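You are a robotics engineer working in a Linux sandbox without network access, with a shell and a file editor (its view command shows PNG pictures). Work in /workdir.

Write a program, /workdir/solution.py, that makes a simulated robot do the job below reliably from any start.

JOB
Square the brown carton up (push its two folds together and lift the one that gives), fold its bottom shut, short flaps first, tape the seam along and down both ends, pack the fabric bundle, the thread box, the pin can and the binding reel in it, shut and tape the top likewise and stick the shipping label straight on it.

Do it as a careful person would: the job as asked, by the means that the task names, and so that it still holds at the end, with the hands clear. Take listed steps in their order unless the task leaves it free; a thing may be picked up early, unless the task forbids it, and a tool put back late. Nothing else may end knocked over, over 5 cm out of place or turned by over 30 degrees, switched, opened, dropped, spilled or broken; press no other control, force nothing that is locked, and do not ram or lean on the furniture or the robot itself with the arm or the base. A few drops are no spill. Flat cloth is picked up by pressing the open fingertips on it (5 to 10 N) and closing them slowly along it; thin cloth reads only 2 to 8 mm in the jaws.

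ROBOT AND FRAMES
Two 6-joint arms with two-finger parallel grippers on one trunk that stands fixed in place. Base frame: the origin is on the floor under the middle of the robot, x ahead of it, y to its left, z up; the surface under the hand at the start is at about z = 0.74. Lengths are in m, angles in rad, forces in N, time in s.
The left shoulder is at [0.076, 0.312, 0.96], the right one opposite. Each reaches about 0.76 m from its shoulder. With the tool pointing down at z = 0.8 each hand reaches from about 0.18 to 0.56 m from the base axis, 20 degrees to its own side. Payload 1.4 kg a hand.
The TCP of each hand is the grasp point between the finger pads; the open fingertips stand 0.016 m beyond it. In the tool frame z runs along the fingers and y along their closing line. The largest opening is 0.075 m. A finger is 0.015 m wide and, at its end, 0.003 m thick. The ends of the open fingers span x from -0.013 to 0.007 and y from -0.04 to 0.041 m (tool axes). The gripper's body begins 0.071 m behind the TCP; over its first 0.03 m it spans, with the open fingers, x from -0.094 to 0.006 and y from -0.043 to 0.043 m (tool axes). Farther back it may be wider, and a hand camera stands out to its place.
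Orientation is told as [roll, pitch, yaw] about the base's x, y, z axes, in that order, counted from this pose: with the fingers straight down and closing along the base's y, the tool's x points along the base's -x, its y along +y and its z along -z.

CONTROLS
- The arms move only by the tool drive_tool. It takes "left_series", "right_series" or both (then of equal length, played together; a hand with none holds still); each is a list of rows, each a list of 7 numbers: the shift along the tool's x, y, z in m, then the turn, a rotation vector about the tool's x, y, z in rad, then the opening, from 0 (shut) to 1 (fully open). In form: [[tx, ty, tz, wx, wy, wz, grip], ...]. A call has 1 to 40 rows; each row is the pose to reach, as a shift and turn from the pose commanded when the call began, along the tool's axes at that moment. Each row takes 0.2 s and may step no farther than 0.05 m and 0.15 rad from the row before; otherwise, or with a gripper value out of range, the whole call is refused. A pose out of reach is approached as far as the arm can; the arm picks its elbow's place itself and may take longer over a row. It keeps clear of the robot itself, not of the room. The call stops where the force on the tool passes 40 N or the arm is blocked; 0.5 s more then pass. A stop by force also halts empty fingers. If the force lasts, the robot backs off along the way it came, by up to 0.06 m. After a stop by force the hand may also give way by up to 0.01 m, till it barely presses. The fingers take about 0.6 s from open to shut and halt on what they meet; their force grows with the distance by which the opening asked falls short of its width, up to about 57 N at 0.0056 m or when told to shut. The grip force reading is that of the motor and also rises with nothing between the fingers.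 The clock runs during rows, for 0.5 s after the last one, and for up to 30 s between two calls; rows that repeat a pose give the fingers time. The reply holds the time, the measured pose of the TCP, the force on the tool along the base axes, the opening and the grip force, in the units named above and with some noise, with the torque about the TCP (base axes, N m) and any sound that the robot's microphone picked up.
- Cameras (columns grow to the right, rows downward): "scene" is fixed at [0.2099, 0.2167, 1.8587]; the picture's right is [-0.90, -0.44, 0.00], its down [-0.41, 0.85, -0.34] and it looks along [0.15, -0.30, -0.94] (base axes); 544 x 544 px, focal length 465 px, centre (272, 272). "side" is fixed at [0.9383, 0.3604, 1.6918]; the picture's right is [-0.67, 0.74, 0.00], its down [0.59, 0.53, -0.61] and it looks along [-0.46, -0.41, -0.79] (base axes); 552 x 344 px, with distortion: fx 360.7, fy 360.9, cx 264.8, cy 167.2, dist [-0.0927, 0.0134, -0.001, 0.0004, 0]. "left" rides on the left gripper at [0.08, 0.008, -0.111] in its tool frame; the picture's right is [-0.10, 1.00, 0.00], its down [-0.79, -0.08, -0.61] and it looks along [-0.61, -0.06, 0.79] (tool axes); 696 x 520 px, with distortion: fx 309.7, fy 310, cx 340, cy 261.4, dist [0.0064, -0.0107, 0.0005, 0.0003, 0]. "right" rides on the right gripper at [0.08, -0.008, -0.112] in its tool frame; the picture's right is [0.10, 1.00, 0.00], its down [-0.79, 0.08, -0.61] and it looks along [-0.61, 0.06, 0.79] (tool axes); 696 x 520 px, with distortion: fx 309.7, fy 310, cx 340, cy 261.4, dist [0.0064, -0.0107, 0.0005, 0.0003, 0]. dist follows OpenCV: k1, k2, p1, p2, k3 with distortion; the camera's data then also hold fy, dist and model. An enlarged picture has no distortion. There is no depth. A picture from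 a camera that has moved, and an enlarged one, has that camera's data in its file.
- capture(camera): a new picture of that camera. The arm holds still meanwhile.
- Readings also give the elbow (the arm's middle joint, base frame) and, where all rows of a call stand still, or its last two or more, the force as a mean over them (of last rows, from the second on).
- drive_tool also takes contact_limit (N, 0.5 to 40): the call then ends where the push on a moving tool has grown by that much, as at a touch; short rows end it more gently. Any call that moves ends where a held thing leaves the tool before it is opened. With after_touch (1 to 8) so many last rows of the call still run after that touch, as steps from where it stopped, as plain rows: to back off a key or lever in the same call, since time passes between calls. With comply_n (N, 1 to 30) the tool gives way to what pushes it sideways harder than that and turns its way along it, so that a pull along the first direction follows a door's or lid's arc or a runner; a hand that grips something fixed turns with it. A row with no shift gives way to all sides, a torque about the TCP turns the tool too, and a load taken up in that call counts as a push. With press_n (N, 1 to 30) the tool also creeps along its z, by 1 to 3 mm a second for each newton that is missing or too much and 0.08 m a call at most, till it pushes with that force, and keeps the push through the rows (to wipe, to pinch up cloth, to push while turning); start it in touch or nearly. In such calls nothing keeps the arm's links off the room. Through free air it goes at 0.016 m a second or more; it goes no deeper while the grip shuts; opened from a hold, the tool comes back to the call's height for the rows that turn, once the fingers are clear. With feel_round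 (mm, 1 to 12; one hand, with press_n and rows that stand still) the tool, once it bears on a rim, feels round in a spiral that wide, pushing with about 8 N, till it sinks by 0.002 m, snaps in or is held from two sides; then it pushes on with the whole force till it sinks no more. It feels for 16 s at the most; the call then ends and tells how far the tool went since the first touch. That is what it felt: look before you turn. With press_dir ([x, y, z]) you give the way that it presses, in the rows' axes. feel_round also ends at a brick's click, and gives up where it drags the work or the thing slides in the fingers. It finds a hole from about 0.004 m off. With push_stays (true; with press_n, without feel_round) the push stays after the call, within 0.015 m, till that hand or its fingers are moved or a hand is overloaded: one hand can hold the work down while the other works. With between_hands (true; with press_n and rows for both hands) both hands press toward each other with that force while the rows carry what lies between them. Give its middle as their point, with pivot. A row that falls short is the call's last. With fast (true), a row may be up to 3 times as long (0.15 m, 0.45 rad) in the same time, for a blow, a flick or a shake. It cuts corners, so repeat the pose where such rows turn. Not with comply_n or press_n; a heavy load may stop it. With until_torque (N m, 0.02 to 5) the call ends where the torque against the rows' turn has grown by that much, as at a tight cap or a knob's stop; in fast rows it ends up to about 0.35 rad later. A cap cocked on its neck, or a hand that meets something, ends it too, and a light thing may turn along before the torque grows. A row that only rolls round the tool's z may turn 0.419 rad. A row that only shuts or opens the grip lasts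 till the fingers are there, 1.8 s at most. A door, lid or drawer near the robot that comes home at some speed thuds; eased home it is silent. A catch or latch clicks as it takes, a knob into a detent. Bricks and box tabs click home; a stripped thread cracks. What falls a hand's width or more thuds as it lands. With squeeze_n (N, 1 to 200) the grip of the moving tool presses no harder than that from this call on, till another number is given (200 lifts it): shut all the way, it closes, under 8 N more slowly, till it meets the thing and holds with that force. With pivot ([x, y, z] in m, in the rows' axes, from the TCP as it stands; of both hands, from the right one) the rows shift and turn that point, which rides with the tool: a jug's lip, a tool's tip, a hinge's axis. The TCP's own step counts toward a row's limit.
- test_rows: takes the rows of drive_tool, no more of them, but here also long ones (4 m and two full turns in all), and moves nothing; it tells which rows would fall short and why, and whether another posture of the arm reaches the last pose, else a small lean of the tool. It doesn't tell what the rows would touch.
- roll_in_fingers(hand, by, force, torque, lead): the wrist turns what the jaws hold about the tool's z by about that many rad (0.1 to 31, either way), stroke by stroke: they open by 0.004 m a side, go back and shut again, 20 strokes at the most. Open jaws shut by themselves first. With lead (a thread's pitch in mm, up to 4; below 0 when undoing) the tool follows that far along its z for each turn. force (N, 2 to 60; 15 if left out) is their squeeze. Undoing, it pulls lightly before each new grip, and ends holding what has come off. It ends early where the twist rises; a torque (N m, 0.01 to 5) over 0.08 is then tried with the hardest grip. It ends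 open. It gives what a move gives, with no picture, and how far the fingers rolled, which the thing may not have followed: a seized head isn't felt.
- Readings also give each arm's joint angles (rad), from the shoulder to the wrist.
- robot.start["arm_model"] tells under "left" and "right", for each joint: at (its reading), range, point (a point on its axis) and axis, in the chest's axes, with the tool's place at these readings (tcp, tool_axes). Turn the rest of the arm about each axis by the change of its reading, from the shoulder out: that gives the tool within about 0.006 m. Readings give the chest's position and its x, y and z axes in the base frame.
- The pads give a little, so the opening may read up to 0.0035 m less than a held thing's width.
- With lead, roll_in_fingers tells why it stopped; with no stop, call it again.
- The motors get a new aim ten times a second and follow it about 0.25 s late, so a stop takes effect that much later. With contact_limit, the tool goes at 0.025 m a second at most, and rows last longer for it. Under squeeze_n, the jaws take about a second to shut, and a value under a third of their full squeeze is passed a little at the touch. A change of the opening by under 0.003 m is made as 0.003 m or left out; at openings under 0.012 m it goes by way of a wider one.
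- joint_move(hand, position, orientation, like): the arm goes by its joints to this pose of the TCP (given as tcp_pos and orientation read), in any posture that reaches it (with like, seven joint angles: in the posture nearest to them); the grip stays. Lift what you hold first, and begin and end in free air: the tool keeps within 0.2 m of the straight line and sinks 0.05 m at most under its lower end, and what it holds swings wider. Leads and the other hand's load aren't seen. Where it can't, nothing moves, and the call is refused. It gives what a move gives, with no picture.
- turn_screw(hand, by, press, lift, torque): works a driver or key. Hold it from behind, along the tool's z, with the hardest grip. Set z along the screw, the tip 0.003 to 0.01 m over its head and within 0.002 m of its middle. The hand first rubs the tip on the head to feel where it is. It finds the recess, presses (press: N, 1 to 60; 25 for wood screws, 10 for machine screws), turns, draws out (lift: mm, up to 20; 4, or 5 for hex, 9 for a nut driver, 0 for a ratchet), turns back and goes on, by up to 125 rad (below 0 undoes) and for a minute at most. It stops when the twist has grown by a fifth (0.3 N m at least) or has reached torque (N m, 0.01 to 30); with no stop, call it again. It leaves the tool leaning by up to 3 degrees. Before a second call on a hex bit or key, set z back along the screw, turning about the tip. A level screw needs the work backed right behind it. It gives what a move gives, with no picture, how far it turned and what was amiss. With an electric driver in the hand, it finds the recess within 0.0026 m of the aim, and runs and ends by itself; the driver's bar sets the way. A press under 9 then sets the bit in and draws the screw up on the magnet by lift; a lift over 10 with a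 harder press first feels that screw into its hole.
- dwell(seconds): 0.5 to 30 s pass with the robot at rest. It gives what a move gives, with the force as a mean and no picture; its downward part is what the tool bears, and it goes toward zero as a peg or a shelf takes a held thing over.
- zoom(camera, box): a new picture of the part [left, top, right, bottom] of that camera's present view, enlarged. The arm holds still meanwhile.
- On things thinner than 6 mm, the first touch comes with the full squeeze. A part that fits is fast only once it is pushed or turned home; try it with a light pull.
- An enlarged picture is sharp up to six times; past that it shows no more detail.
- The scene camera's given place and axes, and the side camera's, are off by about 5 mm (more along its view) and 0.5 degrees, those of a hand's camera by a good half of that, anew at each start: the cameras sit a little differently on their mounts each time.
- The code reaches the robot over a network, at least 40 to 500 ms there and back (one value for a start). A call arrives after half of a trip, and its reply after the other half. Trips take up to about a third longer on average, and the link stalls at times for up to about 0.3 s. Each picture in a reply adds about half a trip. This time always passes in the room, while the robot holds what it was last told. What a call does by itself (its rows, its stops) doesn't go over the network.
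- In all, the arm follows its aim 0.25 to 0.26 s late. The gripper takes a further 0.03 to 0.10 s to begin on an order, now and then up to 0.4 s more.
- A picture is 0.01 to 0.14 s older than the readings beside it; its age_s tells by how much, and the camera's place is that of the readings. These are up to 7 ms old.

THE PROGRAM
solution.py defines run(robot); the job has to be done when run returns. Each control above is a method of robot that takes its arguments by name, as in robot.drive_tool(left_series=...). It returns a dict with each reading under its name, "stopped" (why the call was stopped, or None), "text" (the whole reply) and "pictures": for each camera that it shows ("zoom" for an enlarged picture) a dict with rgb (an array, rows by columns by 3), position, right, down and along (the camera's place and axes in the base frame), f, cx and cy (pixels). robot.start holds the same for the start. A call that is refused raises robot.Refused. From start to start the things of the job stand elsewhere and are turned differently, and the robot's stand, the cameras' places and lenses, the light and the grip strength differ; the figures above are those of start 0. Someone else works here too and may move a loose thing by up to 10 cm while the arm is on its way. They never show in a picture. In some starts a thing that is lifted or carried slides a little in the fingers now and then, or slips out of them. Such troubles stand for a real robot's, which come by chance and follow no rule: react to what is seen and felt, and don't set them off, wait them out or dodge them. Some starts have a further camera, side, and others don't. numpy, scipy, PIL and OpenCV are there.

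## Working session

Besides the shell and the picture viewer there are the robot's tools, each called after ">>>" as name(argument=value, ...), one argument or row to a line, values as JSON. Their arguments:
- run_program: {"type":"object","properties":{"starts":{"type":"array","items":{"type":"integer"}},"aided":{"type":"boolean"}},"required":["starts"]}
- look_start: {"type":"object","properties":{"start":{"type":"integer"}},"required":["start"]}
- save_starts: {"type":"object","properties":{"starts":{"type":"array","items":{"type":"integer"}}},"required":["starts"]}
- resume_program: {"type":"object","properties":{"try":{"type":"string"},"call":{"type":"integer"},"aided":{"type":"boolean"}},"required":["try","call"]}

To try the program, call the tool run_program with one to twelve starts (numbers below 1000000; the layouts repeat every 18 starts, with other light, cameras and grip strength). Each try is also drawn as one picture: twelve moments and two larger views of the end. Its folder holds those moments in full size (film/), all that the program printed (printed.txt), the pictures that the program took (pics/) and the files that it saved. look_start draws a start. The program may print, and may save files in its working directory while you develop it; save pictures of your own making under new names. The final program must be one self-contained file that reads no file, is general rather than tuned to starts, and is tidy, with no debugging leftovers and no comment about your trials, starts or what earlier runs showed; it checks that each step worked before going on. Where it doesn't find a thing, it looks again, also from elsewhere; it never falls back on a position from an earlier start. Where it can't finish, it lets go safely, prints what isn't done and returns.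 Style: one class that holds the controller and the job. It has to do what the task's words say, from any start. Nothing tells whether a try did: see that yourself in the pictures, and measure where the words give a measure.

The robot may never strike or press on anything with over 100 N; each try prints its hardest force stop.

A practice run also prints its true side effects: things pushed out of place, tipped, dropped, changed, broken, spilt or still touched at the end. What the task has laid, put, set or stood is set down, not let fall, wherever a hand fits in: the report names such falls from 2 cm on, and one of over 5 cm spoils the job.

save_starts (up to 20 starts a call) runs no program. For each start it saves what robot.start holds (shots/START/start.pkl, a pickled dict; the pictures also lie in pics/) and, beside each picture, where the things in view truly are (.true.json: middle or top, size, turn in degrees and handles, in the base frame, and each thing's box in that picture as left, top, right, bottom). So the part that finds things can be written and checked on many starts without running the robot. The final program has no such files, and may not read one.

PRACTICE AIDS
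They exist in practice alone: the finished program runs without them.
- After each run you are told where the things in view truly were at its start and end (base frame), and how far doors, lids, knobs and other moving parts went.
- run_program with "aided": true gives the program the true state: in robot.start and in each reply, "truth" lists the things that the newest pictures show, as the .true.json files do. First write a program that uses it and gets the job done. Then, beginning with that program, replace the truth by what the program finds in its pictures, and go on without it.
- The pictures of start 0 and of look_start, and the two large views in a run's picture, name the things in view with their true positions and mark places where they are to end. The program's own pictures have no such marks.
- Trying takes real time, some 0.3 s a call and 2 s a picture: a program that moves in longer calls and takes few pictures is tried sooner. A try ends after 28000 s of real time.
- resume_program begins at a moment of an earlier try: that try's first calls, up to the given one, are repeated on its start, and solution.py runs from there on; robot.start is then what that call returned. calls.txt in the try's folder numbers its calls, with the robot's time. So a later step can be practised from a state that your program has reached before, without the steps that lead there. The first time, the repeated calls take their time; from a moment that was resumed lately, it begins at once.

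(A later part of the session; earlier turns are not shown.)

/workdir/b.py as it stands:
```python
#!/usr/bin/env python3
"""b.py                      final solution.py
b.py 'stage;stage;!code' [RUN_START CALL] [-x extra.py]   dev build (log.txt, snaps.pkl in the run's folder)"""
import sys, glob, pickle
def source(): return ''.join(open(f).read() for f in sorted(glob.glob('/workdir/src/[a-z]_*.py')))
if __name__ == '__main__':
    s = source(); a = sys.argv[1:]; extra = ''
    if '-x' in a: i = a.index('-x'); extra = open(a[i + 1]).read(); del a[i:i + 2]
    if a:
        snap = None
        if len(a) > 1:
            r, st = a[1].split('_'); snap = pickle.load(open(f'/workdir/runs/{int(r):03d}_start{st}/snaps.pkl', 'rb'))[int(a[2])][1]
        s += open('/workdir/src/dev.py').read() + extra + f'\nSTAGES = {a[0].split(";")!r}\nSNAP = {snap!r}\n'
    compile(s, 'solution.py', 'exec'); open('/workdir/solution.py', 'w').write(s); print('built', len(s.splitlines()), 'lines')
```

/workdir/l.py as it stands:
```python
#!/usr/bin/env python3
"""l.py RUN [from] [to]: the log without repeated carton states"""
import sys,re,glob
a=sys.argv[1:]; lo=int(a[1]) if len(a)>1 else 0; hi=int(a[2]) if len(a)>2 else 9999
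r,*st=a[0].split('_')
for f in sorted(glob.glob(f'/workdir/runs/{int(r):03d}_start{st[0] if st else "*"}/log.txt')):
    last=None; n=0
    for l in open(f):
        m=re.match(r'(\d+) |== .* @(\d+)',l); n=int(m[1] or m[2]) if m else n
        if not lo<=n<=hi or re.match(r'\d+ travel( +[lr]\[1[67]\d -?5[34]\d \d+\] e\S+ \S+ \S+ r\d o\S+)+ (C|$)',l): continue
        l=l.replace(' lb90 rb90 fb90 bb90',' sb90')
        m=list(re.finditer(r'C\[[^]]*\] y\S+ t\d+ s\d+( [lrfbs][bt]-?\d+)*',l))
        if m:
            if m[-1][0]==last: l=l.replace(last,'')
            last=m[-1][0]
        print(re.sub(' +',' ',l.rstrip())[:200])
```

View /workdir/runs/088_start115/film.png

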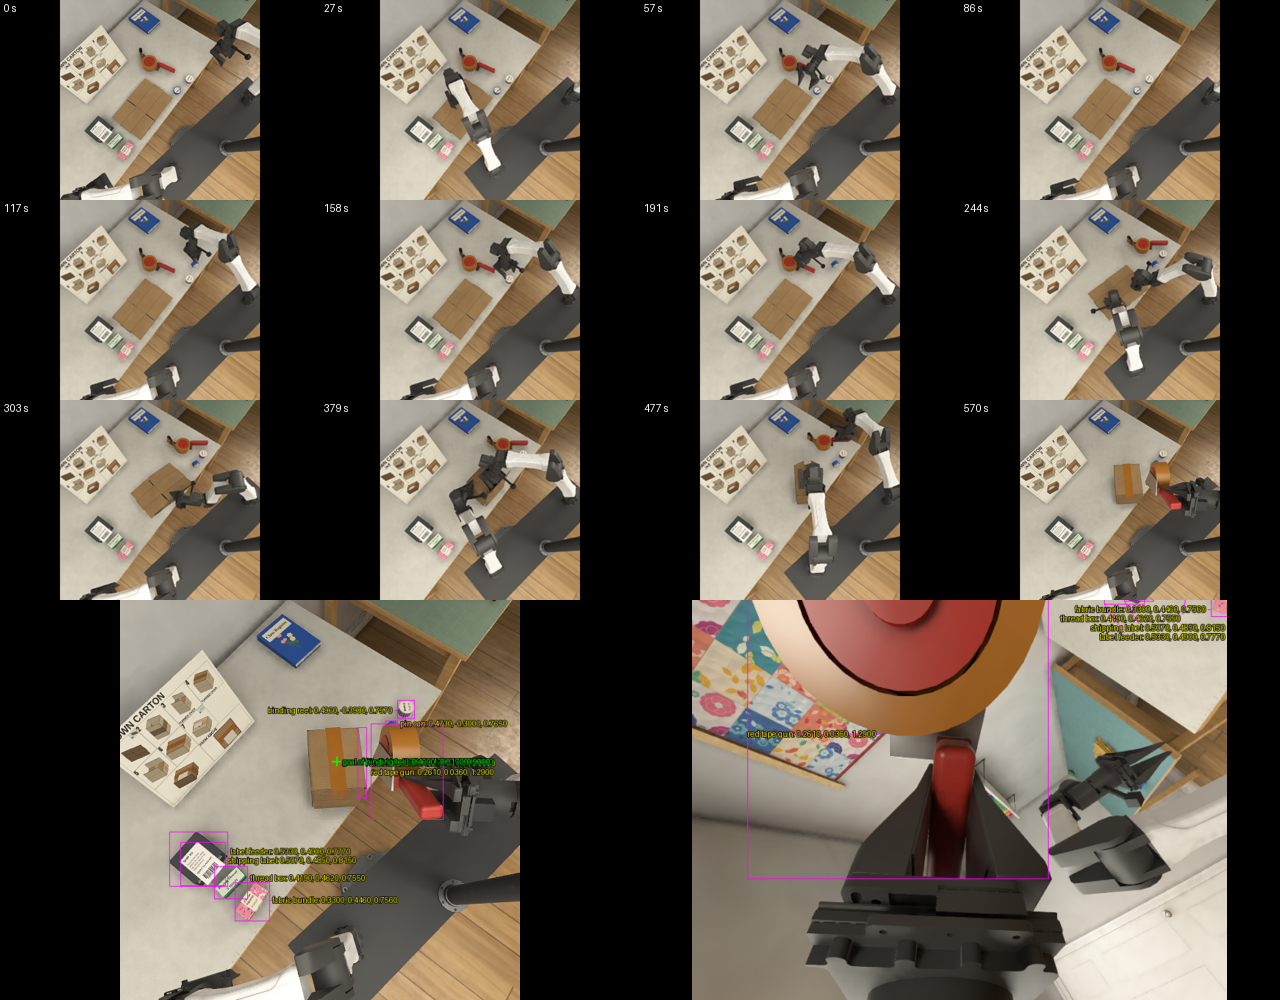

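```bash
cd /workdir; cat src/c_way.py; cat src/dev.py
```

```text
# ---------------------------------------------------------------- how the hands meet the things

HANDLER = {'fabric bundle': 'left', 'thread box': 'left', LABEL: 'left',
           'pin can': 'right', 'binding reel': 'right', GUN: 'right'}
# Where each item goes in the carton, and how far the hand leans away from the far wall.
SLOTS = {'fabric bundle': (.04, .039, 16), 'thread box': (-.024, .041, 0),
         'pin can': (.04, -.06, 16), 'binding reel': (-.023, -.046, 0)}
CREASE_YAW, SEAM_YAW, LABEL_YAW = -7, 51, 20
HOVER = .05
ON_END, ON_TOP = HALF_LENGTH + CARD + ROLLER_RADIUS, CARD + ROLLER_RADIUS


def parked(hand):
    return Way(vec(.174, .545 * SIDE[hand], .99), turn(Z, 65 * SIDE[hand]) @ DOWN)


def backed(way, distance, **changes):
    return shifted(way, -way.R[:, 2] * distance, **changes)


def above(hand, way, height):
    return eased(hand, shifted(way, Z * height, force=ZERO))


def pitched(way, axis, degrees):
    """The waypoint turned about its grasp point."""
    R = turn(axis, degrees) @ way.R
    return shifted(way, (way.R - R) @ TIP_TO_TCP, R=R)


def poke(flat, y, z, lean=12, force=ZERO):
    """The left fingers' leading corners at a point over the flat carton's middle line."""
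    R = pointing(vec(0, -sin(lean), -cos(lean)), -Y)
    return on(flat, Way(vec(0, y, z) - R[:, 0] * .007, R, .5, force))


def stop(flat, y, lean=0, force=ZERO):
    """The right fingertips on the table at the flat carton's middle line."""
    return on(flat, Way(Y * y, pointing(vec(.1, sin(lean), -cos(lean)), -X), .02, force))


def opened(flat, fold, angle, push):
    """Both hands on the folds of a carton that is open by this angle; its right fold is at y = fold."""
    across = vec(0, 2 * HALF_WIDTH + 2 * HALF_LENGTH * cos(angle), 2 * HALF_LENGTH * sin(angle))
    force = -unit(across) * push
    left = poke(flat, fold + across[1] + .006 * sin(angle), across[2] + .003, 12 + angle / 10, force)
    right = stop(flat, fold - .005, max(angle - 50, 0), vec(0, -force[1], -4))
    return {'left': eased('left', left), 'right': right}


def pinch(carton, wall, angle, along, out, lean, camera=1):
    """Jaws on both faces of an upper flap that is folded in by this angle."""
    R = pointing(vec(0, sin(lean), -cos(lean)), Y * camera)
    flap = on(hinge(carton, wall), Pose(ZERO, turn(Y, angle)))
    return on(flap, Way(vec(-CARD / 2, along, out) - R @ TIP_TO_TCP, R))


def raising(hand, carton, goal, lean, along):
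    """Waypoints up to the upper flap of a lying carton, and on till the carton stands at the goal."""
    start, end = (pinch(c, FAR, 0, along, .05, lean * SIDE[hand], -SIDE[hand]) for c in (carton, goal))
    grasp = pitched(start, carton.R[:, 1], 22)._replace(grip=.7)
    height, width = end.p[2] - TABLE, 2 * HALF_WIDTH * sin(goal.skew)
    landing = ((94, 0, .025), (94, 0, .011)) if goal.down == SHUT else ((85, -.018, .02), (85, -.018, .003))
    swing = [shifted(pitched(end, Y, angle - 90), vec(ahead, 0, up + height * (sin(angle) - 1) + width * cos(angle)))
             for angle, ahead, up in ((50, landing[0][1] - .03, .012), (80, landing[0][1], .02), *landing)]
    return [backed(grasp, .065), grasp, shifted(pitched(start, carton.R[:, 1], 30), Z * .05), *swing,
            backed(pitched(swing[-1], Y, 87 - landing[1][0]), .065)]


def squaring_pinch(hand, carton):
    """The jaws on the short flap at the hand's own end."""
    side = SIDE[hand]
    return pinch(carton, END[hand], 0, -.018 * side, .042, 15 * side, -side)


def long_pinch(carton, wall, angle, down=0):
    """The left jaws on the left corner of a long flap."""
    along, out, lean = (-.083, .055, 52) if wall == FAR else (.086, .06, -74)
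    return pinch(carton, wall, angle, along, out, lean)._replace(force=-Z * down)


def flap_push(carton, wall, along, R, angle, push=0, gap=0):
    """Fingertips on the outer face of an upper flap that is folded in by this angle."""
    flap = on(hinge(carton, wall), Pose(ZERO, turn(Y, angle)))
    return on(flap, Way(vec(-.006 - gap, along, .055), flap.R.T @ carton.R @ R, .02, X * push))


def short_push(hand, carton, angle, *push_and_gap):
    lean = np.interp(angle, (75, 120, 140), (30, 20, 8))
    R = pointing(vec(.25 * cos(lean), -SIDE[hand] * sin(lean), -cos(lean)), -X)
    return flap_push(carton, END[hand], -.02 * SIDE[hand], R, angle, *push_and_gap)


def long_push(hand, carton, angle, *push_and_gap):
    if hand == 'left':
        return flap_push(carton, FAR, -.02, pointing(vec(-.85, -1.1, -1), Y), angle, *push_and_gap)
    return flap_push(carton, NEAR, .02, pointing(vec(.8, 0, -1), -X), angle, *push_and_gap)


def short_hold(carton, z, down=0):
    """The open right hand across the ends of both short flaps."""
    return eased('right', on(rim(carton), Way(vec(-.028, 0, z), pointing(vec(.15, .15, -1), -X), 1, -Z * down)))


def seam_hold(carton, z, down=0):
    """The open left hand across the seam."""
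    return on(rim(carton), Way(vec(0, .045, z), pointing(vec(0, -.9, -1), Y), 1, -Z * down))


def brace(carton, z, down=0):
    """The left fingertips on the far flap, clear of the gun at the left end."""
    return on(rim(carton), Way(vec(.06, .06, z), pointing(vec(-.85, -1.1, -1), turn(Z, 95) @ X), .02, -Z * down))


def pad(hand, point, force=ZERO):
    """The back of a fingertip on a level face, where it has the best hold."""
    out = outward(hand, point)
    R = pointing(out * sin(38) - Z * cos(38), np.cross(Z, out) * SIDE[hand])
    return Way(point + Z * .002, R, 0, force)


def squeeze(hand, frame, x, z, pitch, push, gap=0):
    """The back of a fingertip on an end wall."""
    inward, slant = -Y * SIDE[hand], turn(Y, pitch) @ X
    R = pointing(inward * cos(52) + slant * sin(52), -slant) @ turn(Z, 90 * SIDE[hand])
    return on(frame, Way(vec(x, 0, z) - inward * (.108 + gap), R, 0, (inward + Z * .1) * push))


def item_grasp(name, yaw, lean):
    """The jaws round an item's upper part."""
    R = turn(Z, yaw) @ DOWN @ turn(Y, lean)
    return Way(Z * (ITEMS[name][2] - .016) - (R @ TIP_TO_TCP) * vec(.5, .5, 0), R, 1)


def lowering(carton, name, grasp):
    """Waypoints that take an item from over the open flaps down to its slot."""
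    hand, (x, y, lean) = HANDLER[name], SLOTS[name]
    way = on(lying(0, y, 90 * SIDE[hand] - bearing(grasp.R[:, 0]), 4 * CARD - HALF_HEIGHT), grasp)
    return [above(hand, on(carton, Way(way.p + X * x * share, turn(Y, -lean) @ way.R)), height)
            for share, height in ((0, .18), (0, .12), (.5, .08), (1, .045), (1, .002))]


def gun_grasp(lean, for_taping=False):
    """The jaws round the gun's handle; for taping, the camera lies over the roll."""
    R = pointing(vec(sin(lean), 0, -cos(lean)), X if for_taping else -X)
    return Way(vec(-.022 if for_taping else -.04, 0, GUN_MIDDLE) - R @ TIP_TO_TCP, R, .8)


def item_grasps(name, *leans):
    yaws = range(0, 360, 180 if ITEMS[name][0] > ITEMS[name][1] else 30)
    return [item_grasp(name, yaw, lean) for lean in leans for yaw in yaws]


def working_grasps(name):
    """The grasps with which the gun can tape, or the hand with an item fits into the carton."""
    return [gun_grasp(15, True)] if name == GUN else item_grasps(name, 11)


def moving_grasps(name):
    """The grasps with which a thing can be moved about the table."""
    return [gun_grasp(lean) for lean in (15, 25, 35, 0)] if name == GUN else item_grasps(name, 12, -12, -28)


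def rolling(carton, grasp, y, z, tilt, force=ZERO):
    """The gun's roller at a point over the seam, with the handle tilted ahead by so much."""
    along, across = vec(0, -sin(tilt), -cos(tilt)), vec(0, -cos(tilt), sin(tilt))
    R = np.column_stack([along, across, -X])
    way = on(Pose(vec(0, y, z) - R @ GUN_ROLLER, R), grasp)
    return on(rim(carton), Way(way.p, way.R, None, force, grasp.R.T @ (GUN_ROLLER - grasp.p)))


def label_pinch(label, back=0, up=0):
    """The jaws round the label's free end."""
    return on(label, Way(vec(.016 - 1.5 * LABEL_THIRD - back, 0, up), pointing(vec(cos(25), 0, -sin(25)), -Y)))


def laying(spot, grasp, slope, height=0):
    """The label with its far edge in place, sloping up from there to the third that is held."""
    bend = LABEL_THIRD * vec(1.5 - 2 * cos(slope), 0, 2 * sin(slope)) + Z * height
    return on(on(spot, Pose(bend, turn(Y, 20))), shifted(grasp, X * LABEL_THIRD / 2))


def stamp(spot, x, z, down=0):
    """The open right hand across the label."""
    return on(spot, Way(vec(x, 0, z), pointing(vec(-.6, .15, -1), -X), .6, -Z * down))


def stamps(spot, *places):
    """Waypoints that press the label on at these places along it."""
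    return [stamp(spot, x, *step) for x in places for step in ((.012, 0), (0, 0), (0, 9), (0, 9), (0, 0), (.012, 0))]


# ================= dev harness
import pickle, base64, zlib, traceback, time, sys
np.set_printoptions(precision=3, suppress=True, linewidth=200)
LOG = []; TRUTH = {}; N = [0]
def log(*a): LOG.append(' '.join(str(x) for x in a))
def mm(v): return '[' + ' '.join(str(int(round(x * 1000))) for x in v) + ']'
def true_carton():
    t = TRUTH; k = 'brown carton'
    if not all(n in t for n in (k, k + ' back wall')): return ''
    f, b = (vec(*t[k + n]['centre']) for n in ('', ' back wall'))
    flaps = ' '.join(w[0] + e[0] + f"{t[n]['now']:.0f}" for e in ('bottom', 'top') for w in ('left', 'right', 'front', 'back') if (n := f'{k} {w} {e} flap') in t and abs(t[n]['now']) > 2.5)
    return f"C{mm((f + b) / 2)} y{(t[k]['yaw'] + 180) % 180 - 90:.0f} t{t[k]['tilt']} s{180 - t[k + ' back wall']['now']:.0f} {flaps}"
def wrap(name, after):
    f = getattr(Packer, name, None)
    def g(self, *a, **k):
        t = time.process_time(); r = f(self, *a, **k); after(self, r, time.process_time() - t, *a, **k); return r
    if f: setattr(Packer, name, g)
def after_call(self, r, dt, control, **k):
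    N[0] += 1; TRUTH.update({t['name']: t for t in r.get('truth', [])})
    if control in ('drive_tool', 'joint_move', 'dwell'):
        fr = [f.name for f in traceback.extract_stack() if f.name not in ('g', 'after_call', 'play', 'move', 'go', 'both', '<genexpr>', '<lambda>')][-1]
        s = ''
        for h in SIDE:
            if h + '_series' in k or k.get('hand') == h:
                p = self.pose(h); w = self.way[h]
                s += f" {h[0]}{mm(p.p + p.R @ w.at)} e{mm(p.p + p.R @ w.at - w.p - w.R @ w.at)} r{np.degrees(norm(rotation_vector(p.R @ w.R.T))):.0f} o{self.opening(h) * 1000:.1f}"
        notes = [l[:110] for l in r.get('text', '').splitlines() if any(w in l for w in ('out of reach', 'leant', 'heard', 'left the'))]
        log(N[0], fr, s, true_carton(), *notes, r.get('stopped') or '')
wrap('call', after_call)
wrap('find_carton', lambda self, c, dt, *a, **k: log(N[0], f'  SEEN C{mm(c.p)} y{heading(c):.1f} s{c.skew:.1f} up{c.up} fit {FIT[0]:.2f} true', true_carton(), f'{dt:.0f}s'))
def after_note(self, r, dt, name, *a, **k):
    t = TRUTH.get('red tape gun' if name == GUN else name)
    p = r and (on(r, lying(.030, .018, 0, 0)).p if name == GUN else r.p)
    log(N[0], '  SEEN', name, r and f'{mm(p[:2])} y{bearing(r.R[:, 0]):.0f}', t and f"true {mm(t['centre'])} y{t['yaw']} t{t['tilt']}")
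wrap('note', after_note)
wrap('calibrate', lambda self, r, dt: log('  CAL', *[f'{np.degrees(o[:6]).round(1)}{mm(o[6:])}' for o in self.arm_error.values()], self.scene_error, f'{dt:.0f}s'))
wrap('sighting', lambda self, r, dt, *a: LOG.__setitem__(-1, LOG[-1] + f' |{r and len(r[0])}'))
wrap('best_spot', lambda self, r, dt, name, *a: log('  SPOT', name, mm(r.p[:2]), f'{bearing(r.R[:, 0]):.0f} {dt:.0f}s'))
wrap('plan_zone', lambda self, r, dt: log('  ZONE flat', mm(self.flat_spot.p[:2]), 'bench', mm(self.bench.p[:2]), 'edge', np.round(self.edge, 3)))
wrap('roll', lambda self, r, dt, *a: LOG.__setitem__(-1, LOG[-1] + f' ROLLER {mm(r)}'))
def after_room(self, r, dt):
    from PIL import Image
    Image.fromarray((np.minimum(self.room.image, .03) / .03 * 150 + 100 * (self.room.image > 0)).astype(np.uint8)[::-2, ::-2]).save('room.png')
wrap('map_room', after_room)
def look(self, cam, p, half):
    v = view_of(self.robot.capture(camera=cam)['pictures'][cam]); N[0] += 1; c = project(v, np.array(p)); r = half * v.focal[0] / norm(v.p - p); h, w = v.image.shape[:2]
    self.call('zoom', camera=cam, box=[int(max(c[0] - r * w / h, 0)), int(max(c[1] - r, 0)), int(min(c[0] + r * w / h, w)), int(min(c[1] + r, h))])
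FIT = [0]; _fit = fit_carton; _like = likeness
def fit_carton(*a):
    r = _fit(*a); FIT[0] = r[1]; return r
def likeness(*a):
    r = _like(*a); log(N[0], f'  like {r[0]:.2f} {mm(r[1])}'); return r
_hub = hub_offset; _tape = taped_share
def taped_share(*a):
    r = _tape(*a); log(N[0], f'  taped {r:.2f}'); return r
def hub_offset(v):
    r = _hub(v); log(N[0], '  hub', r if r is None else (r * 1000).round(1)); return r
_fl = fit_label
def fit_label(v, g, *a, **k):
    r = _fl(v, g, *a, **k); t = TRUTH.get(LABEL)
    if traceback.extract_stack()[-2].name != 'detect_label': log(N[0], '  labelfit', r and (mm(r.p), mm(on(inverse(g), r).p), round(float(bearing(on(inverse(g), r).R[:, 0])), 1)), t and f"true {mm(t['centre'])} y{t['yaw']} z{mm(t['foot_top_z'])}")
    return r
def plain(v):
    if isinstance(v, tuple) and hasattr(v, '_fields'):
        return ('@' + type(v).__name__, [plain(x) for x in (v._replace(image=v.image.shape) if isinstance(v, View) else v)])
    if isinstance(v, dict): return {k: plain(x) for k, x in v.items() if k != 'pictures'}
    if isinstance(v, (list, tuple)): return type(v)(plain(x) for x in v)
    if isinstance(v, np.ndarray): return ('@a', v.shape, (np.minimum(v, .1) * 1000).astype(np.uint8).tobytes()) if v.size > 50000 else ('@l', v.tolist())
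    return v.item() if isinstance(v, np.generic) else v
def fancy(v):
    if isinstance(v, tuple) and v and isinstance(v[0], str) and v[0][0] == '@':
        if v[0] == '@l': return np.array(v[1])
        if v[0] == '@a': return np.frombuffer(v[2], np.uint8).reshape(v[1]) / 1000
        r = globals()[v[0][1:]](*[fancy(x) for x in v[1]])
        return r._replace(image=np.zeros(r.image, np.float32)) if v[0] == '@View' else r
    if isinstance(v, dict): return {k: fancy(x) for k, x in v.items()}
    return type(v)(fancy(x) for x in v) if isinstance(v, (list, tuple)) else v
SNAPS = {}
def snap(self, name):
    SNAPS[N[0]] = (name, base64.b64encode(zlib.compress(pickle.dumps((N[0], TRUTH, plain({k: v for k, v in self.__dict__.items() if k != 'robot'}))), 9)))
    log(f'== {name} @{N[0]}')
_att = Packer.attempt
def attempt(self, step, *a):
    def logged(*a):
        snap(self, step.__name__ + ''.join(f'({x!r})' for x in a))
        try: return step(*a)
        except Exception as e: log('FAILED', repr(e)); print(step.__name__, N[0], str(e)[:70]); raise
    if SKIP[0]:
        if SKIP[0][0] == step.__name__ and (len(SKIP[0]) == 1 or a == SKIP[0][1:]): SKIP[1] -= 1
        if SKIP[1]: return
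        SKIP[0] = None
    if step.__name__ == STOP[0]: raise StopIteration
    return _att(self, logged, *a)
Packer.attempt = attempt; SKIP = [None, 1]; STOP = [None]
def job(self, first=None, nth=1, stop=None):
    SKIP[:] = (first,) if isinstance(first, str) else first, nth; STOP[0] = stop
    try: self.work()
    except StopIteration: pass
def run(robot):
    if SNAP:
        self = Packer.__new__(Packer); N[0], t, d = pickle.loads(zlib.decompress(base64.b64decode(SNAP))); TRUTH.update(t)
        self.__dict__.update(fancy(d)); self.robot = robot; self.call('capture', camera='scene')
    else: self = Packer(robot)
    try:
        for name in STAGES:
            snap(self, name); exec('self.' + name + '()' * (name[-1] != ')') if not name.startswith('!') else name[1:], globals(), {'self': self})
        snap(self, 'end')
    except Exception as e:
        log('FAILED', repr(e), '' if isinstance(e, RuntimeError) else traceback.format_exc()); print(LOG[-1][:100]); snap(self, 'failed')
    open('log.txt', 'w').write('\n'.join(LOG) + '\n'); pickle.dump(SNAPS, open('snaps.pkl', 'wb'))
```

```bash
cd /workdir; export OMP_NUM_THREADS=1; python3 b.py '!job(self,None,1,"lay_on_side")'; python3 - <<'E'
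import re
s=open('solution.py').read()
print(len(s)); 
E
sed -n 1,200p src/a_kin.py
```

```text
built 2011 lines
101431
"""Squares a flat carton, tapes its bottom, packs it, tapes its top and labels it.

Lengths are in m, forces in N, joint angles in rad and all other angles in degrees.
A hand's pose is that of its fingertips. The arms are soft, so a force is exerted by
aiming each joint beyond its place by the torque wanted over its stiffness.
"""
import contextlib
import itertools
from collections import namedtuple

import cv2
import numpy as np
from scipy.ndimage import map_coordinates
from scipy.optimize import least_squares
from scipy.spatial.transform import Rotation

# ---------------------------------------------------------------- geometry

X, Y, Z = np.eye(3)
ZERO = np.zeros(3)
DOWN = np.diag([-1., 1., -1.])
TABLE = 0.74

Pose = namedtuple('Pose', 'p R')
# A waypoint: the grip (None keeps it) and the force exerted at the point `at` of the tool.
Way = namedtuple('Way', 'p R grip force at', defaults=(None, ZERO, ZERO))


def vec(*values):
    return np.array(values, float)


def norm(v):
    return np.linalg.norm(v, axis=-1)


def unit(v):
    return v / norm(v)


def sin(degrees):
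    return np.sin(np.radians(degrees))


def cos(degrees):
    return np.cos(np.radians(degrees))


def bearing(v):
    return np.degrees(np.arctan2(v[1], v[0]))


def rotation(vector):
    return cv2.Rodrigues(np.array(vector, float))[0]


def rotation_vector(R):
    return Rotation.from_matrix(R).as_rotvec()


def turn(axis, degrees):
    return rotation(axis * np.radians(degrees))


def pointing(z, x):
    """Tool axes with z as given and x as near as can be to the one given."""
    z = unit(z)
    x = unit(x - z * (x @ z))
    return np.column_stack([x, np.cross(z, x), z])


def lying(x, y, yaw, z=TABLE):
    """A level frame, on the table unless a height is given."""
    return Pose(vec(x, y, z), turn(Z, yaw))


def on(frame, local):
    """A pose or waypoint given in a frame, told in the frame's parent."""
    placed = local._replace(p=frame.p + frame.R @ local.p, R=frame.R @ local.R)
    return placed._replace(force=frame.R @ local.force) if isinstance(local, Way) else placed


def place(frame, point):
    return frame.p + frame.R @ point


def inverse(pose):
    return Pose(-pose.R.T @ pose.p, pose.R.T)


def shifted(pose, by, **changes):
    return pose._replace(p=pose.p + by, **changes)


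def nudged(pose, error):
    """The pose after a shift and a rotation vector, both along its own axes."""
    return shifted(pose, pose.R @ error[:3], R=pose.R @ rotation(error[3:6]))


def between(a, b, share):
    return Pose(a.p + (b.p - a.p) * share, rotation(rotation_vector(b.R @ a.R.T) * share) @ a.R)


def carried(frame, balls):
    """Rows of x, y, z and radius, given in a frame, told in the frame's parent."""
    return np.column_stack([frame.p + balls[:, :3] @ frame.R.T, balls[:, 3]])


# ---------------------------------------------------------------- the arms

SIDE = {'left': 1., 'right': -1.}
OTHER = {'left': 'right', 'right': 'left'}
UPPER_ARM, FOREARM, FOREARM_BEND = 0.264, np.hypot(.245, .06), np.arctan2(.06, .245)
WRIST_LINK, WRIST_TO_TIP, TIP_TO_TCP = 0.074, vec(.044, 0, .1823), vec(0, 0, -.016)
FLANGE = np.array([[0, 0, 1.], [0, 1, 0], [-1, 0, 0]])
LOWEST = vec(-2.58, -1.535, FOREARM_BEND + .1, -1.535, .035, -2.059)
HIGHEST = vec(3., 2.059, 3.054, 1.535, 3.106, 2.059)
STIFFNESS = vec(80, 80, 80, 10, 10, 10)
FRICTION_LAG = vec(.004, .011, .010, .007, .007, .007)
JAWS = 0.075
TRUNK = np.array([(.095, y, .855, .07) for y in np.linspace(-.37, .37, 17)])


def base(hand):
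    return vec(.06, .3 * SIDE[hand], .96)


def outward(hand, p):
    """The level direction from the arm's base to a point."""
    return unit((p - base(hand)) * vec(1, 1, 0))


def chain(hand, q):
    """The fingertips' pose, a point on each joint's axis, and these axes."""
    side = SIDE[hand]
    swing = rotation(Z * -side * q[0])
    shoulder = base(hand) + swing[:, 0] * .02
    elbow = shoulder + swing @ vec(np.sin(q[1]), 0, np.cos(q[1])) * UPPER_ARM
    forearm = swing @ rotation(Y * (q[1] + q[2] - np.pi / 2))
    knuckle = elbow + forearm @ vec(.245, 0, .06)
    link = forearm @ rotation(Y * q[3])
    wrist = knuckle + link[:, 0] * WRIST_LINK
    R = link @ rotation(Z * side * (q[4] - np.pi / 2)) @ rotation(X * -side * q[5]) @ FLANGE
    points = np.array([base(hand), shoulder, elbow, knuckle, wrist, wrist])
    axes = np.array([-side * Z, *[swing[:, 1]] * 3, side * link[:, 2], -side * R[:, 2]])
    return Pose(wrist + R @ WRIST_TO_TIP, R), points, axes


def forward(hand, q):
    return chain(hand, q)[0]


def truly(hand, q, error):
    """The fingertips' pose at these readings, given the errors of the joints, the base and the tool."""
    pose = forward(hand, q + error[:6])
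    return shifted(pose, error[6:9] + pose.R @ error[9:12])


def solve(hand, pose):
    """Joint angles for a pose; they lie outside their ranges where it is out of reach."""
    side = SIDE[hand]
    wrist = pose.p - pose.R @ WRIST_TO_TIP - base(hand)
    yaw = np.arctan2(wrist[1], wrist[0])
    R = rotation(Z * -yaw) @ pose.R
    swerve, pitch = np.arcsin(np.clip(R[1, 2], -1, 1)), np.arctan2(-R[2, 2], R[0, 2])
    rest = (rotation(Y * pitch) @ rotation(Z * swerve)).T @ R @ FLANGE.T
    out = np.hypot(wrist[0], wrist[1]) - .02 - WRIST_LINK * np.cos(pitch)
    up = wrist[2] + WRIST_LINK * np.sin(pitch)
    bend = np.arccos(np.clip((out ** 2 + up ** 2 - UPPER_ARM ** 2 - FOREARM ** 2)
                             / (2 * UPPER_ARM * FOREARM), -1, np.cos(.09)))
    lift = np.arctan2(out, up) - np.arctan2(FOREARM * np.sin(bend), UPPER_ARM + FOREARM * np.cos(bend))
    elbow = bend + FOREARM_BEND
    return vec(-side * yaw, lift, elbow, pitch - lift - elbow + np.pi / 2,
               side * swerve + np.pi / 2, -side * np.arctan2(rest[2, 1], rest[1, 1]))


def margin(hand, *poses):
    """How far (rad) the joints stay from their limits in these poses; a straight elbow needs more."""
    q = np.array([solve(hand, pose) for pose in poses])
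    bend = (q - LOWEST)[:, 2].min()
    return min((q - LOWEST).min(), (HIGHEST - q).min(), .3 * bend if bend > 0 else -1)


def eased(hand, way):
    """The waypoint with the tool leant outward, and rolled, as far as the arm's reach asks for."""
    for lean in range(0, 60, 2):
        leant = way._replace(R=turn(np.cross(outward(hand, way.p), Z), lean) @ way.R)
        roll = solve(hand, leant)[5]
        leant = leant._replace(R=leant.R @ rotation(Z * SIDE[hand] * (roll - np.clip(roll, -1.95, 1.95))))
        if margin(hand, leant) > .06:
            return leant
    return way


FINGER_BALLS = np.array([(0, -.004, .004), (-.004, -.02, .007), (-.008, -.036, .011), (-.028, -.036, .008),
                         (-.008, -.064, .015), (-.035, -.061, .014), (-.06, -.068, .013), (-.082, -.074, .011)])
PALM_BALLS = np.array([(x, y, -.091, .014) for x in (-.005, -.031, -.057, -.083) for y in (-.032, 0, .032)]
                      + [(-.044, 0, z, .033) for z in (-.121, -.151, -.182, -.216)]
                      + [(x, 0, -.134, .007) for x in (0, .025, .05, .075)] + [(.092, 0, -.136, .016)])
```

>>> run_program(
  starts=[114,115],
  aided=true,
)

```text
start 114: the program ran to its end; ended at 487 s after 197 calls; force stops 0; side effects: none; picture: runs/089_start114/film.png
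truly, at the start (base frame, m): brown carton middle [0.505, 0.148, 0.742], turned -85.0 degrees; fabric bundle middle [0.358, 0.318, 0.756], turned -87.0 degrees; brown carton inside top [0.467, 0.145, 0.821], turned -85.0 degrees; thread box middle [0.486, 0.345, 0.755], turned -91.0 degrees; pin can middle [0.461, -0.346, 0.753], turned -111.0 degrees; binding reel middle [0.399, -0.196, 0.757], turned -11.0 degrees; shipping label middle [0.576, 0.357, 0.815], turned -85.0 degrees; brown carton back bottom flap middle [0.434, -0.014, 0.751], turned to 0.0 degrees (shut 90.0, open 0.0); brown carton right bottom flap middle [0.44, -0.037, 0.744], turned to -0.0 degrees (shut 90.0, open 0.0); brown carton back wall middle [0.517, -0.007, 0.751], turned to 178.0 degrees (shut 90.0, open 0.0); brown carton front bottom flap middle [0.421, 0.142, 0.742], turned to 0.0 degrees (shut 90.0, open 0.0); brown carton left bottom flap middle [0.423, 0.166, 0.748], turned to 0.0 degrees (shut 90.0, open 0.0); brown carton left wall middle [0.503, 0.172, 0.748], turned to 2.0 degrees (shut 90.0, open 0.0); brown carton back top flap middle [0.6, 0.0, 0.751], turned to 0.0 degrees (shut 90.0, open 0.0); brown carton front top flap middle [0.588, 0.155, 0.742], turned to 0.0 degrees (shut 90.0, open 0.0); brown carton left top flap middle [0.582, 0.178, 0.748], turned to 0.0 degrees (shut 90.0, open 0.0)
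truly, at the end (base frame, m): brown carton middle [0.411, -0.077, 0.862], turned -38.0 degrees; fabric bundle middle [0.358, 0.318, 0.756], turned -87.0 degrees; brown carton inside top [0.46, -0.014, 0.9], turned -38.0 degrees; thread box middle [0.486, 0.345, 0.755], turned -91.0 degrees; pin can middle [0.461, -0.346, 0.753], turned -111.0 degrees; binding reel middle [0.448, -0.434, 0.757], turned -11.0 degrees; shipping label middle [0.576, 0.357, 0.815], turned -85.0 degrees
truly, parts that move: brown carton back bottom flap turns from 90 (shut) to 0 (open) degrees: 0 at the start, -7 to 90.3 on the way, 90.3 at the end; brown carton right bottom flap turns from 90 (shut) to 0 (open) degrees: -0 at the start, -0 to 143.6 on the way, 90 at the end; brown carton back wall turns from 90 (shut) to 0 (open) degrees: 178 at the start, 45 to 178 on the way, 92.1 at the end; brown carton front bottom flap turns from 90 (shut) to 0 (open) degrees: 0 at the start, -5.5 to 90.3 on the way, 90.2 at the end; brown carton left bottom flap turns from 90 (shut) to 0 (open) degrees: 0 at the start, 0 to 145.7 on the way, 90 at the end; brown carton left wall turns from 90 (shut) to 0 (open) degrees: 2 at the start, 2 to 135 on the way, 87.9 at the end; brown carton back top flap turns from 90 (shut) to 0 (open) degrees: 0 at the start, -0.3 to 2.5 on the way, 0.4 at the end; brown carton front top flap turns from 90 (shut) to 0 (open) degrees: 0 at the start, -3.6 to 1.5 on the way, 1.3 at the end

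start 115: the program ran to its end; ended at 545 s after 217 calls; force stops 0; side effects: wr gun is still touched; picture: runs/089_start115/film.png
truly, at the start (base frame, m): fabric bundle middle [0.33, 0.446, 0.756], turned -74.0 degrees; brown carton inside top [0.425, 0.262, 0.821], turned -78.0 degrees; thread box middle [0.419, 0.462, 0.755], turned -84.0 degrees; pin can middle [0.412, -0.06, 0.753], turned 99.0 degrees; binding reel middle [0.416, -0.18, 0.757], turned -67.0 degrees; shipping label middle [0.507, 0.485, 0.815], turned -78.0 degrees; label feeder middle [0.533, 0.49, 0.777], turned -78.0 degrees; brown carton left bottom flap middle [0.379, 0.276, 0.748], turned to 0.0 degrees (shut 90.0, open 0.0)
truly, at the end (base frame, m): brown carton middle [0.423, -0.086, 0.862], turned -37.0 degrees; fabric bundle middle [0.33, 0.446, 0.756], turned -74.0 degrees; brown carton inside top [0.471, -0.023, 0.9], turned -37.0 degrees; thread box middle [0.419, 0.462, 0.755], turned -84.0 degrees; pin can middle [0.478, -0.297, 0.753], turned -32.0 degrees; binding reel middle [0.495, -0.419, 0.757], turned -37.0 degrees; shipping label middle [0.507, 0.485, 0.815], turned -78.0 degrees; red tape gun middle [0.3, 0.1, 1.289], turned -36.0 degrees; label feeder middle [0.533, 0.49, 0.777], turned -78.0 degrees
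truly, parts that move: brown carton left bottom flap turns from 90 (shut) to 0 (open) degrees: 0 at the start, 0 to 148.4 on the way, 90 at the end; brown carton front bottom flap turns from 90 (shut) to 0 (open) degrees: 0 at the start, -4.2 to 90.3 on the way, 90.2 at the end; brown carton left wall turns from 90 (shut) to 0 (open) degrees: 2 at the start, 2 to 135 on the way, 89 at the end; brown carton left top flap turns from 90 (shut) to 0 (open) degrees: 0 at the start, -1.2 to 0.1 on the way, -1.1 at the end; brown carton front top flap turns from 90 (shut) to 0 (open) degrees: 0 at the start, -3.9 to 2.9 on the way, 1.3 at the end; brown carton back bottom flap turns from 90 (shut) to 0 (open) degrees: 0 at the start, -7.9 to 90.3 on the way, 90.3 at the end; brown carton back wall turns from 90 (shut) to 0 (open) degrees: 178 at the start, 45 to 178 on the way, 91 at the end; brown carton right bottom flap turns from 90 (shut) to 0 (open) degrees: -0 at the start, -0.4 to 139.7 on the way, 87.8 at the end
tape 208 the right hand is held up
Trying again, as the right hand is held up.
Trying again, as row 19 steps farther than a row can; nothing moved.
Trying again, as row 6 steps farther than a row can; nothing moved.
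Stopped, as the right hand is held up. Still to do: tape its bottom, pack it, shut its top, tape its top, stick the label on.
```

```bash
cd /workdir; export OMP_NUM_THREADS=1; grep -n "CAL\|ZONE\|SPOT" runs/089_start115/log.txt | cut -c1-250; ./l.py 89_115 195 217 | cut -c1-330
```

```text
29:  CAL [-0.  -0.3  2.   0.4  0.4 -2.8][3 -5 6 -2 0 -1] [ 0.   0.5  0.8  1.5  1.  -3.1][-2 2 3 -2 0 0] [-0.001  0.001 -0.001 -0.007  0.009 -0.007] 2s
47:  ZONE flat [480 10] bench [455 -20] edge [ 0.341 -0.21 ]
48:  SPOT tape gun [560 -420] 60 5s
50:  SPOT pin can [460 -300] 0 1s
64:  SPOT binding reel [480 -420] 30 1s
78:  SPOT tape gun [600 -420] 50 5s
195 end_tape l[451 66 909] e[-1 2 -1] r1 o0.0 C[471 -24 862] y52 t90 s89 lb90 rb88 fb90 bb90
196 roll r[417 14 923] e[24 -19 2] r11 o21.8 heard: rip, rip, rip, rip, rip
197 roll r[395 28 924] e[2 -5 3] r1 o21.8 heard: rip ROLLER [-3 82 18]
198 roll r[367 52 905] e[-1 0 -3] r1 o21.8 heard: rip ROLLER [-1 120 0]
199 roll r[370 39 889] e[0 -12 -5] r2 o21.8 heard: rip ROLLER [-9 110 -17]
200 roll r[370 41 842] e[1 -10 -3] r2 o21.8 heard: rip ROLLER [-8 110 -63]
201 roll r[377 49 856] e[10 -4 13] r3 o21.8 C[472 -24 862] y53 t90 s89 lb90 rb88 fb90 bb90 ROLLER [3 109 -49]
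202 roll r[382 57 866] e[15 4 22] r4 o21.8 heard: snap ROLLER [12 110 -40]
203 roll r[343 67 846] e[-2 -2 -5] r1 o21.8 ROLLER [-3 147 -60]
204 cut_tape r[343 68 953] e[-2 -1 -3] r0 o21.8
205 cut_tape l[451 64 945] e[-1 0 0] r1 o22.5 C[473 -23 862] y53 t90 s89 lb90 rb88 fb90 bb90
207 travel r[232 79 1308] e[-356 513 507] r147 o21.8 right hand out of reach, approached as far as the arm can: row 9 (row 9: the arm would meet the robot's body;
208 travel r[232 79 1308] e[-356 513 507] r147 o21.8 right hand out of reach, approached as far as the arm can: row 1 (row 1: the arm would meet the robot's body;
FAILED RuntimeError('the right hand is held up')
209 let_go r[232 79 1308] e[0 0 0] r0 o21.8
210 let_go r[232 79 1308] e[0 0 -50] r6 o21.8 right hand out of reach, approached as far as the arm can: row 1 (row 1: the arm would meet the robot's body;
211 travel r[232 79 1308] e[-355 518 507] r147 o21.8 right hand out of reach, approached as far as the arm can: row 1 (row 1: the arm would meet the robot's body;
212 travel r[272 137 1316] e[-315 576 515] r149 o21.8
== end @212
```

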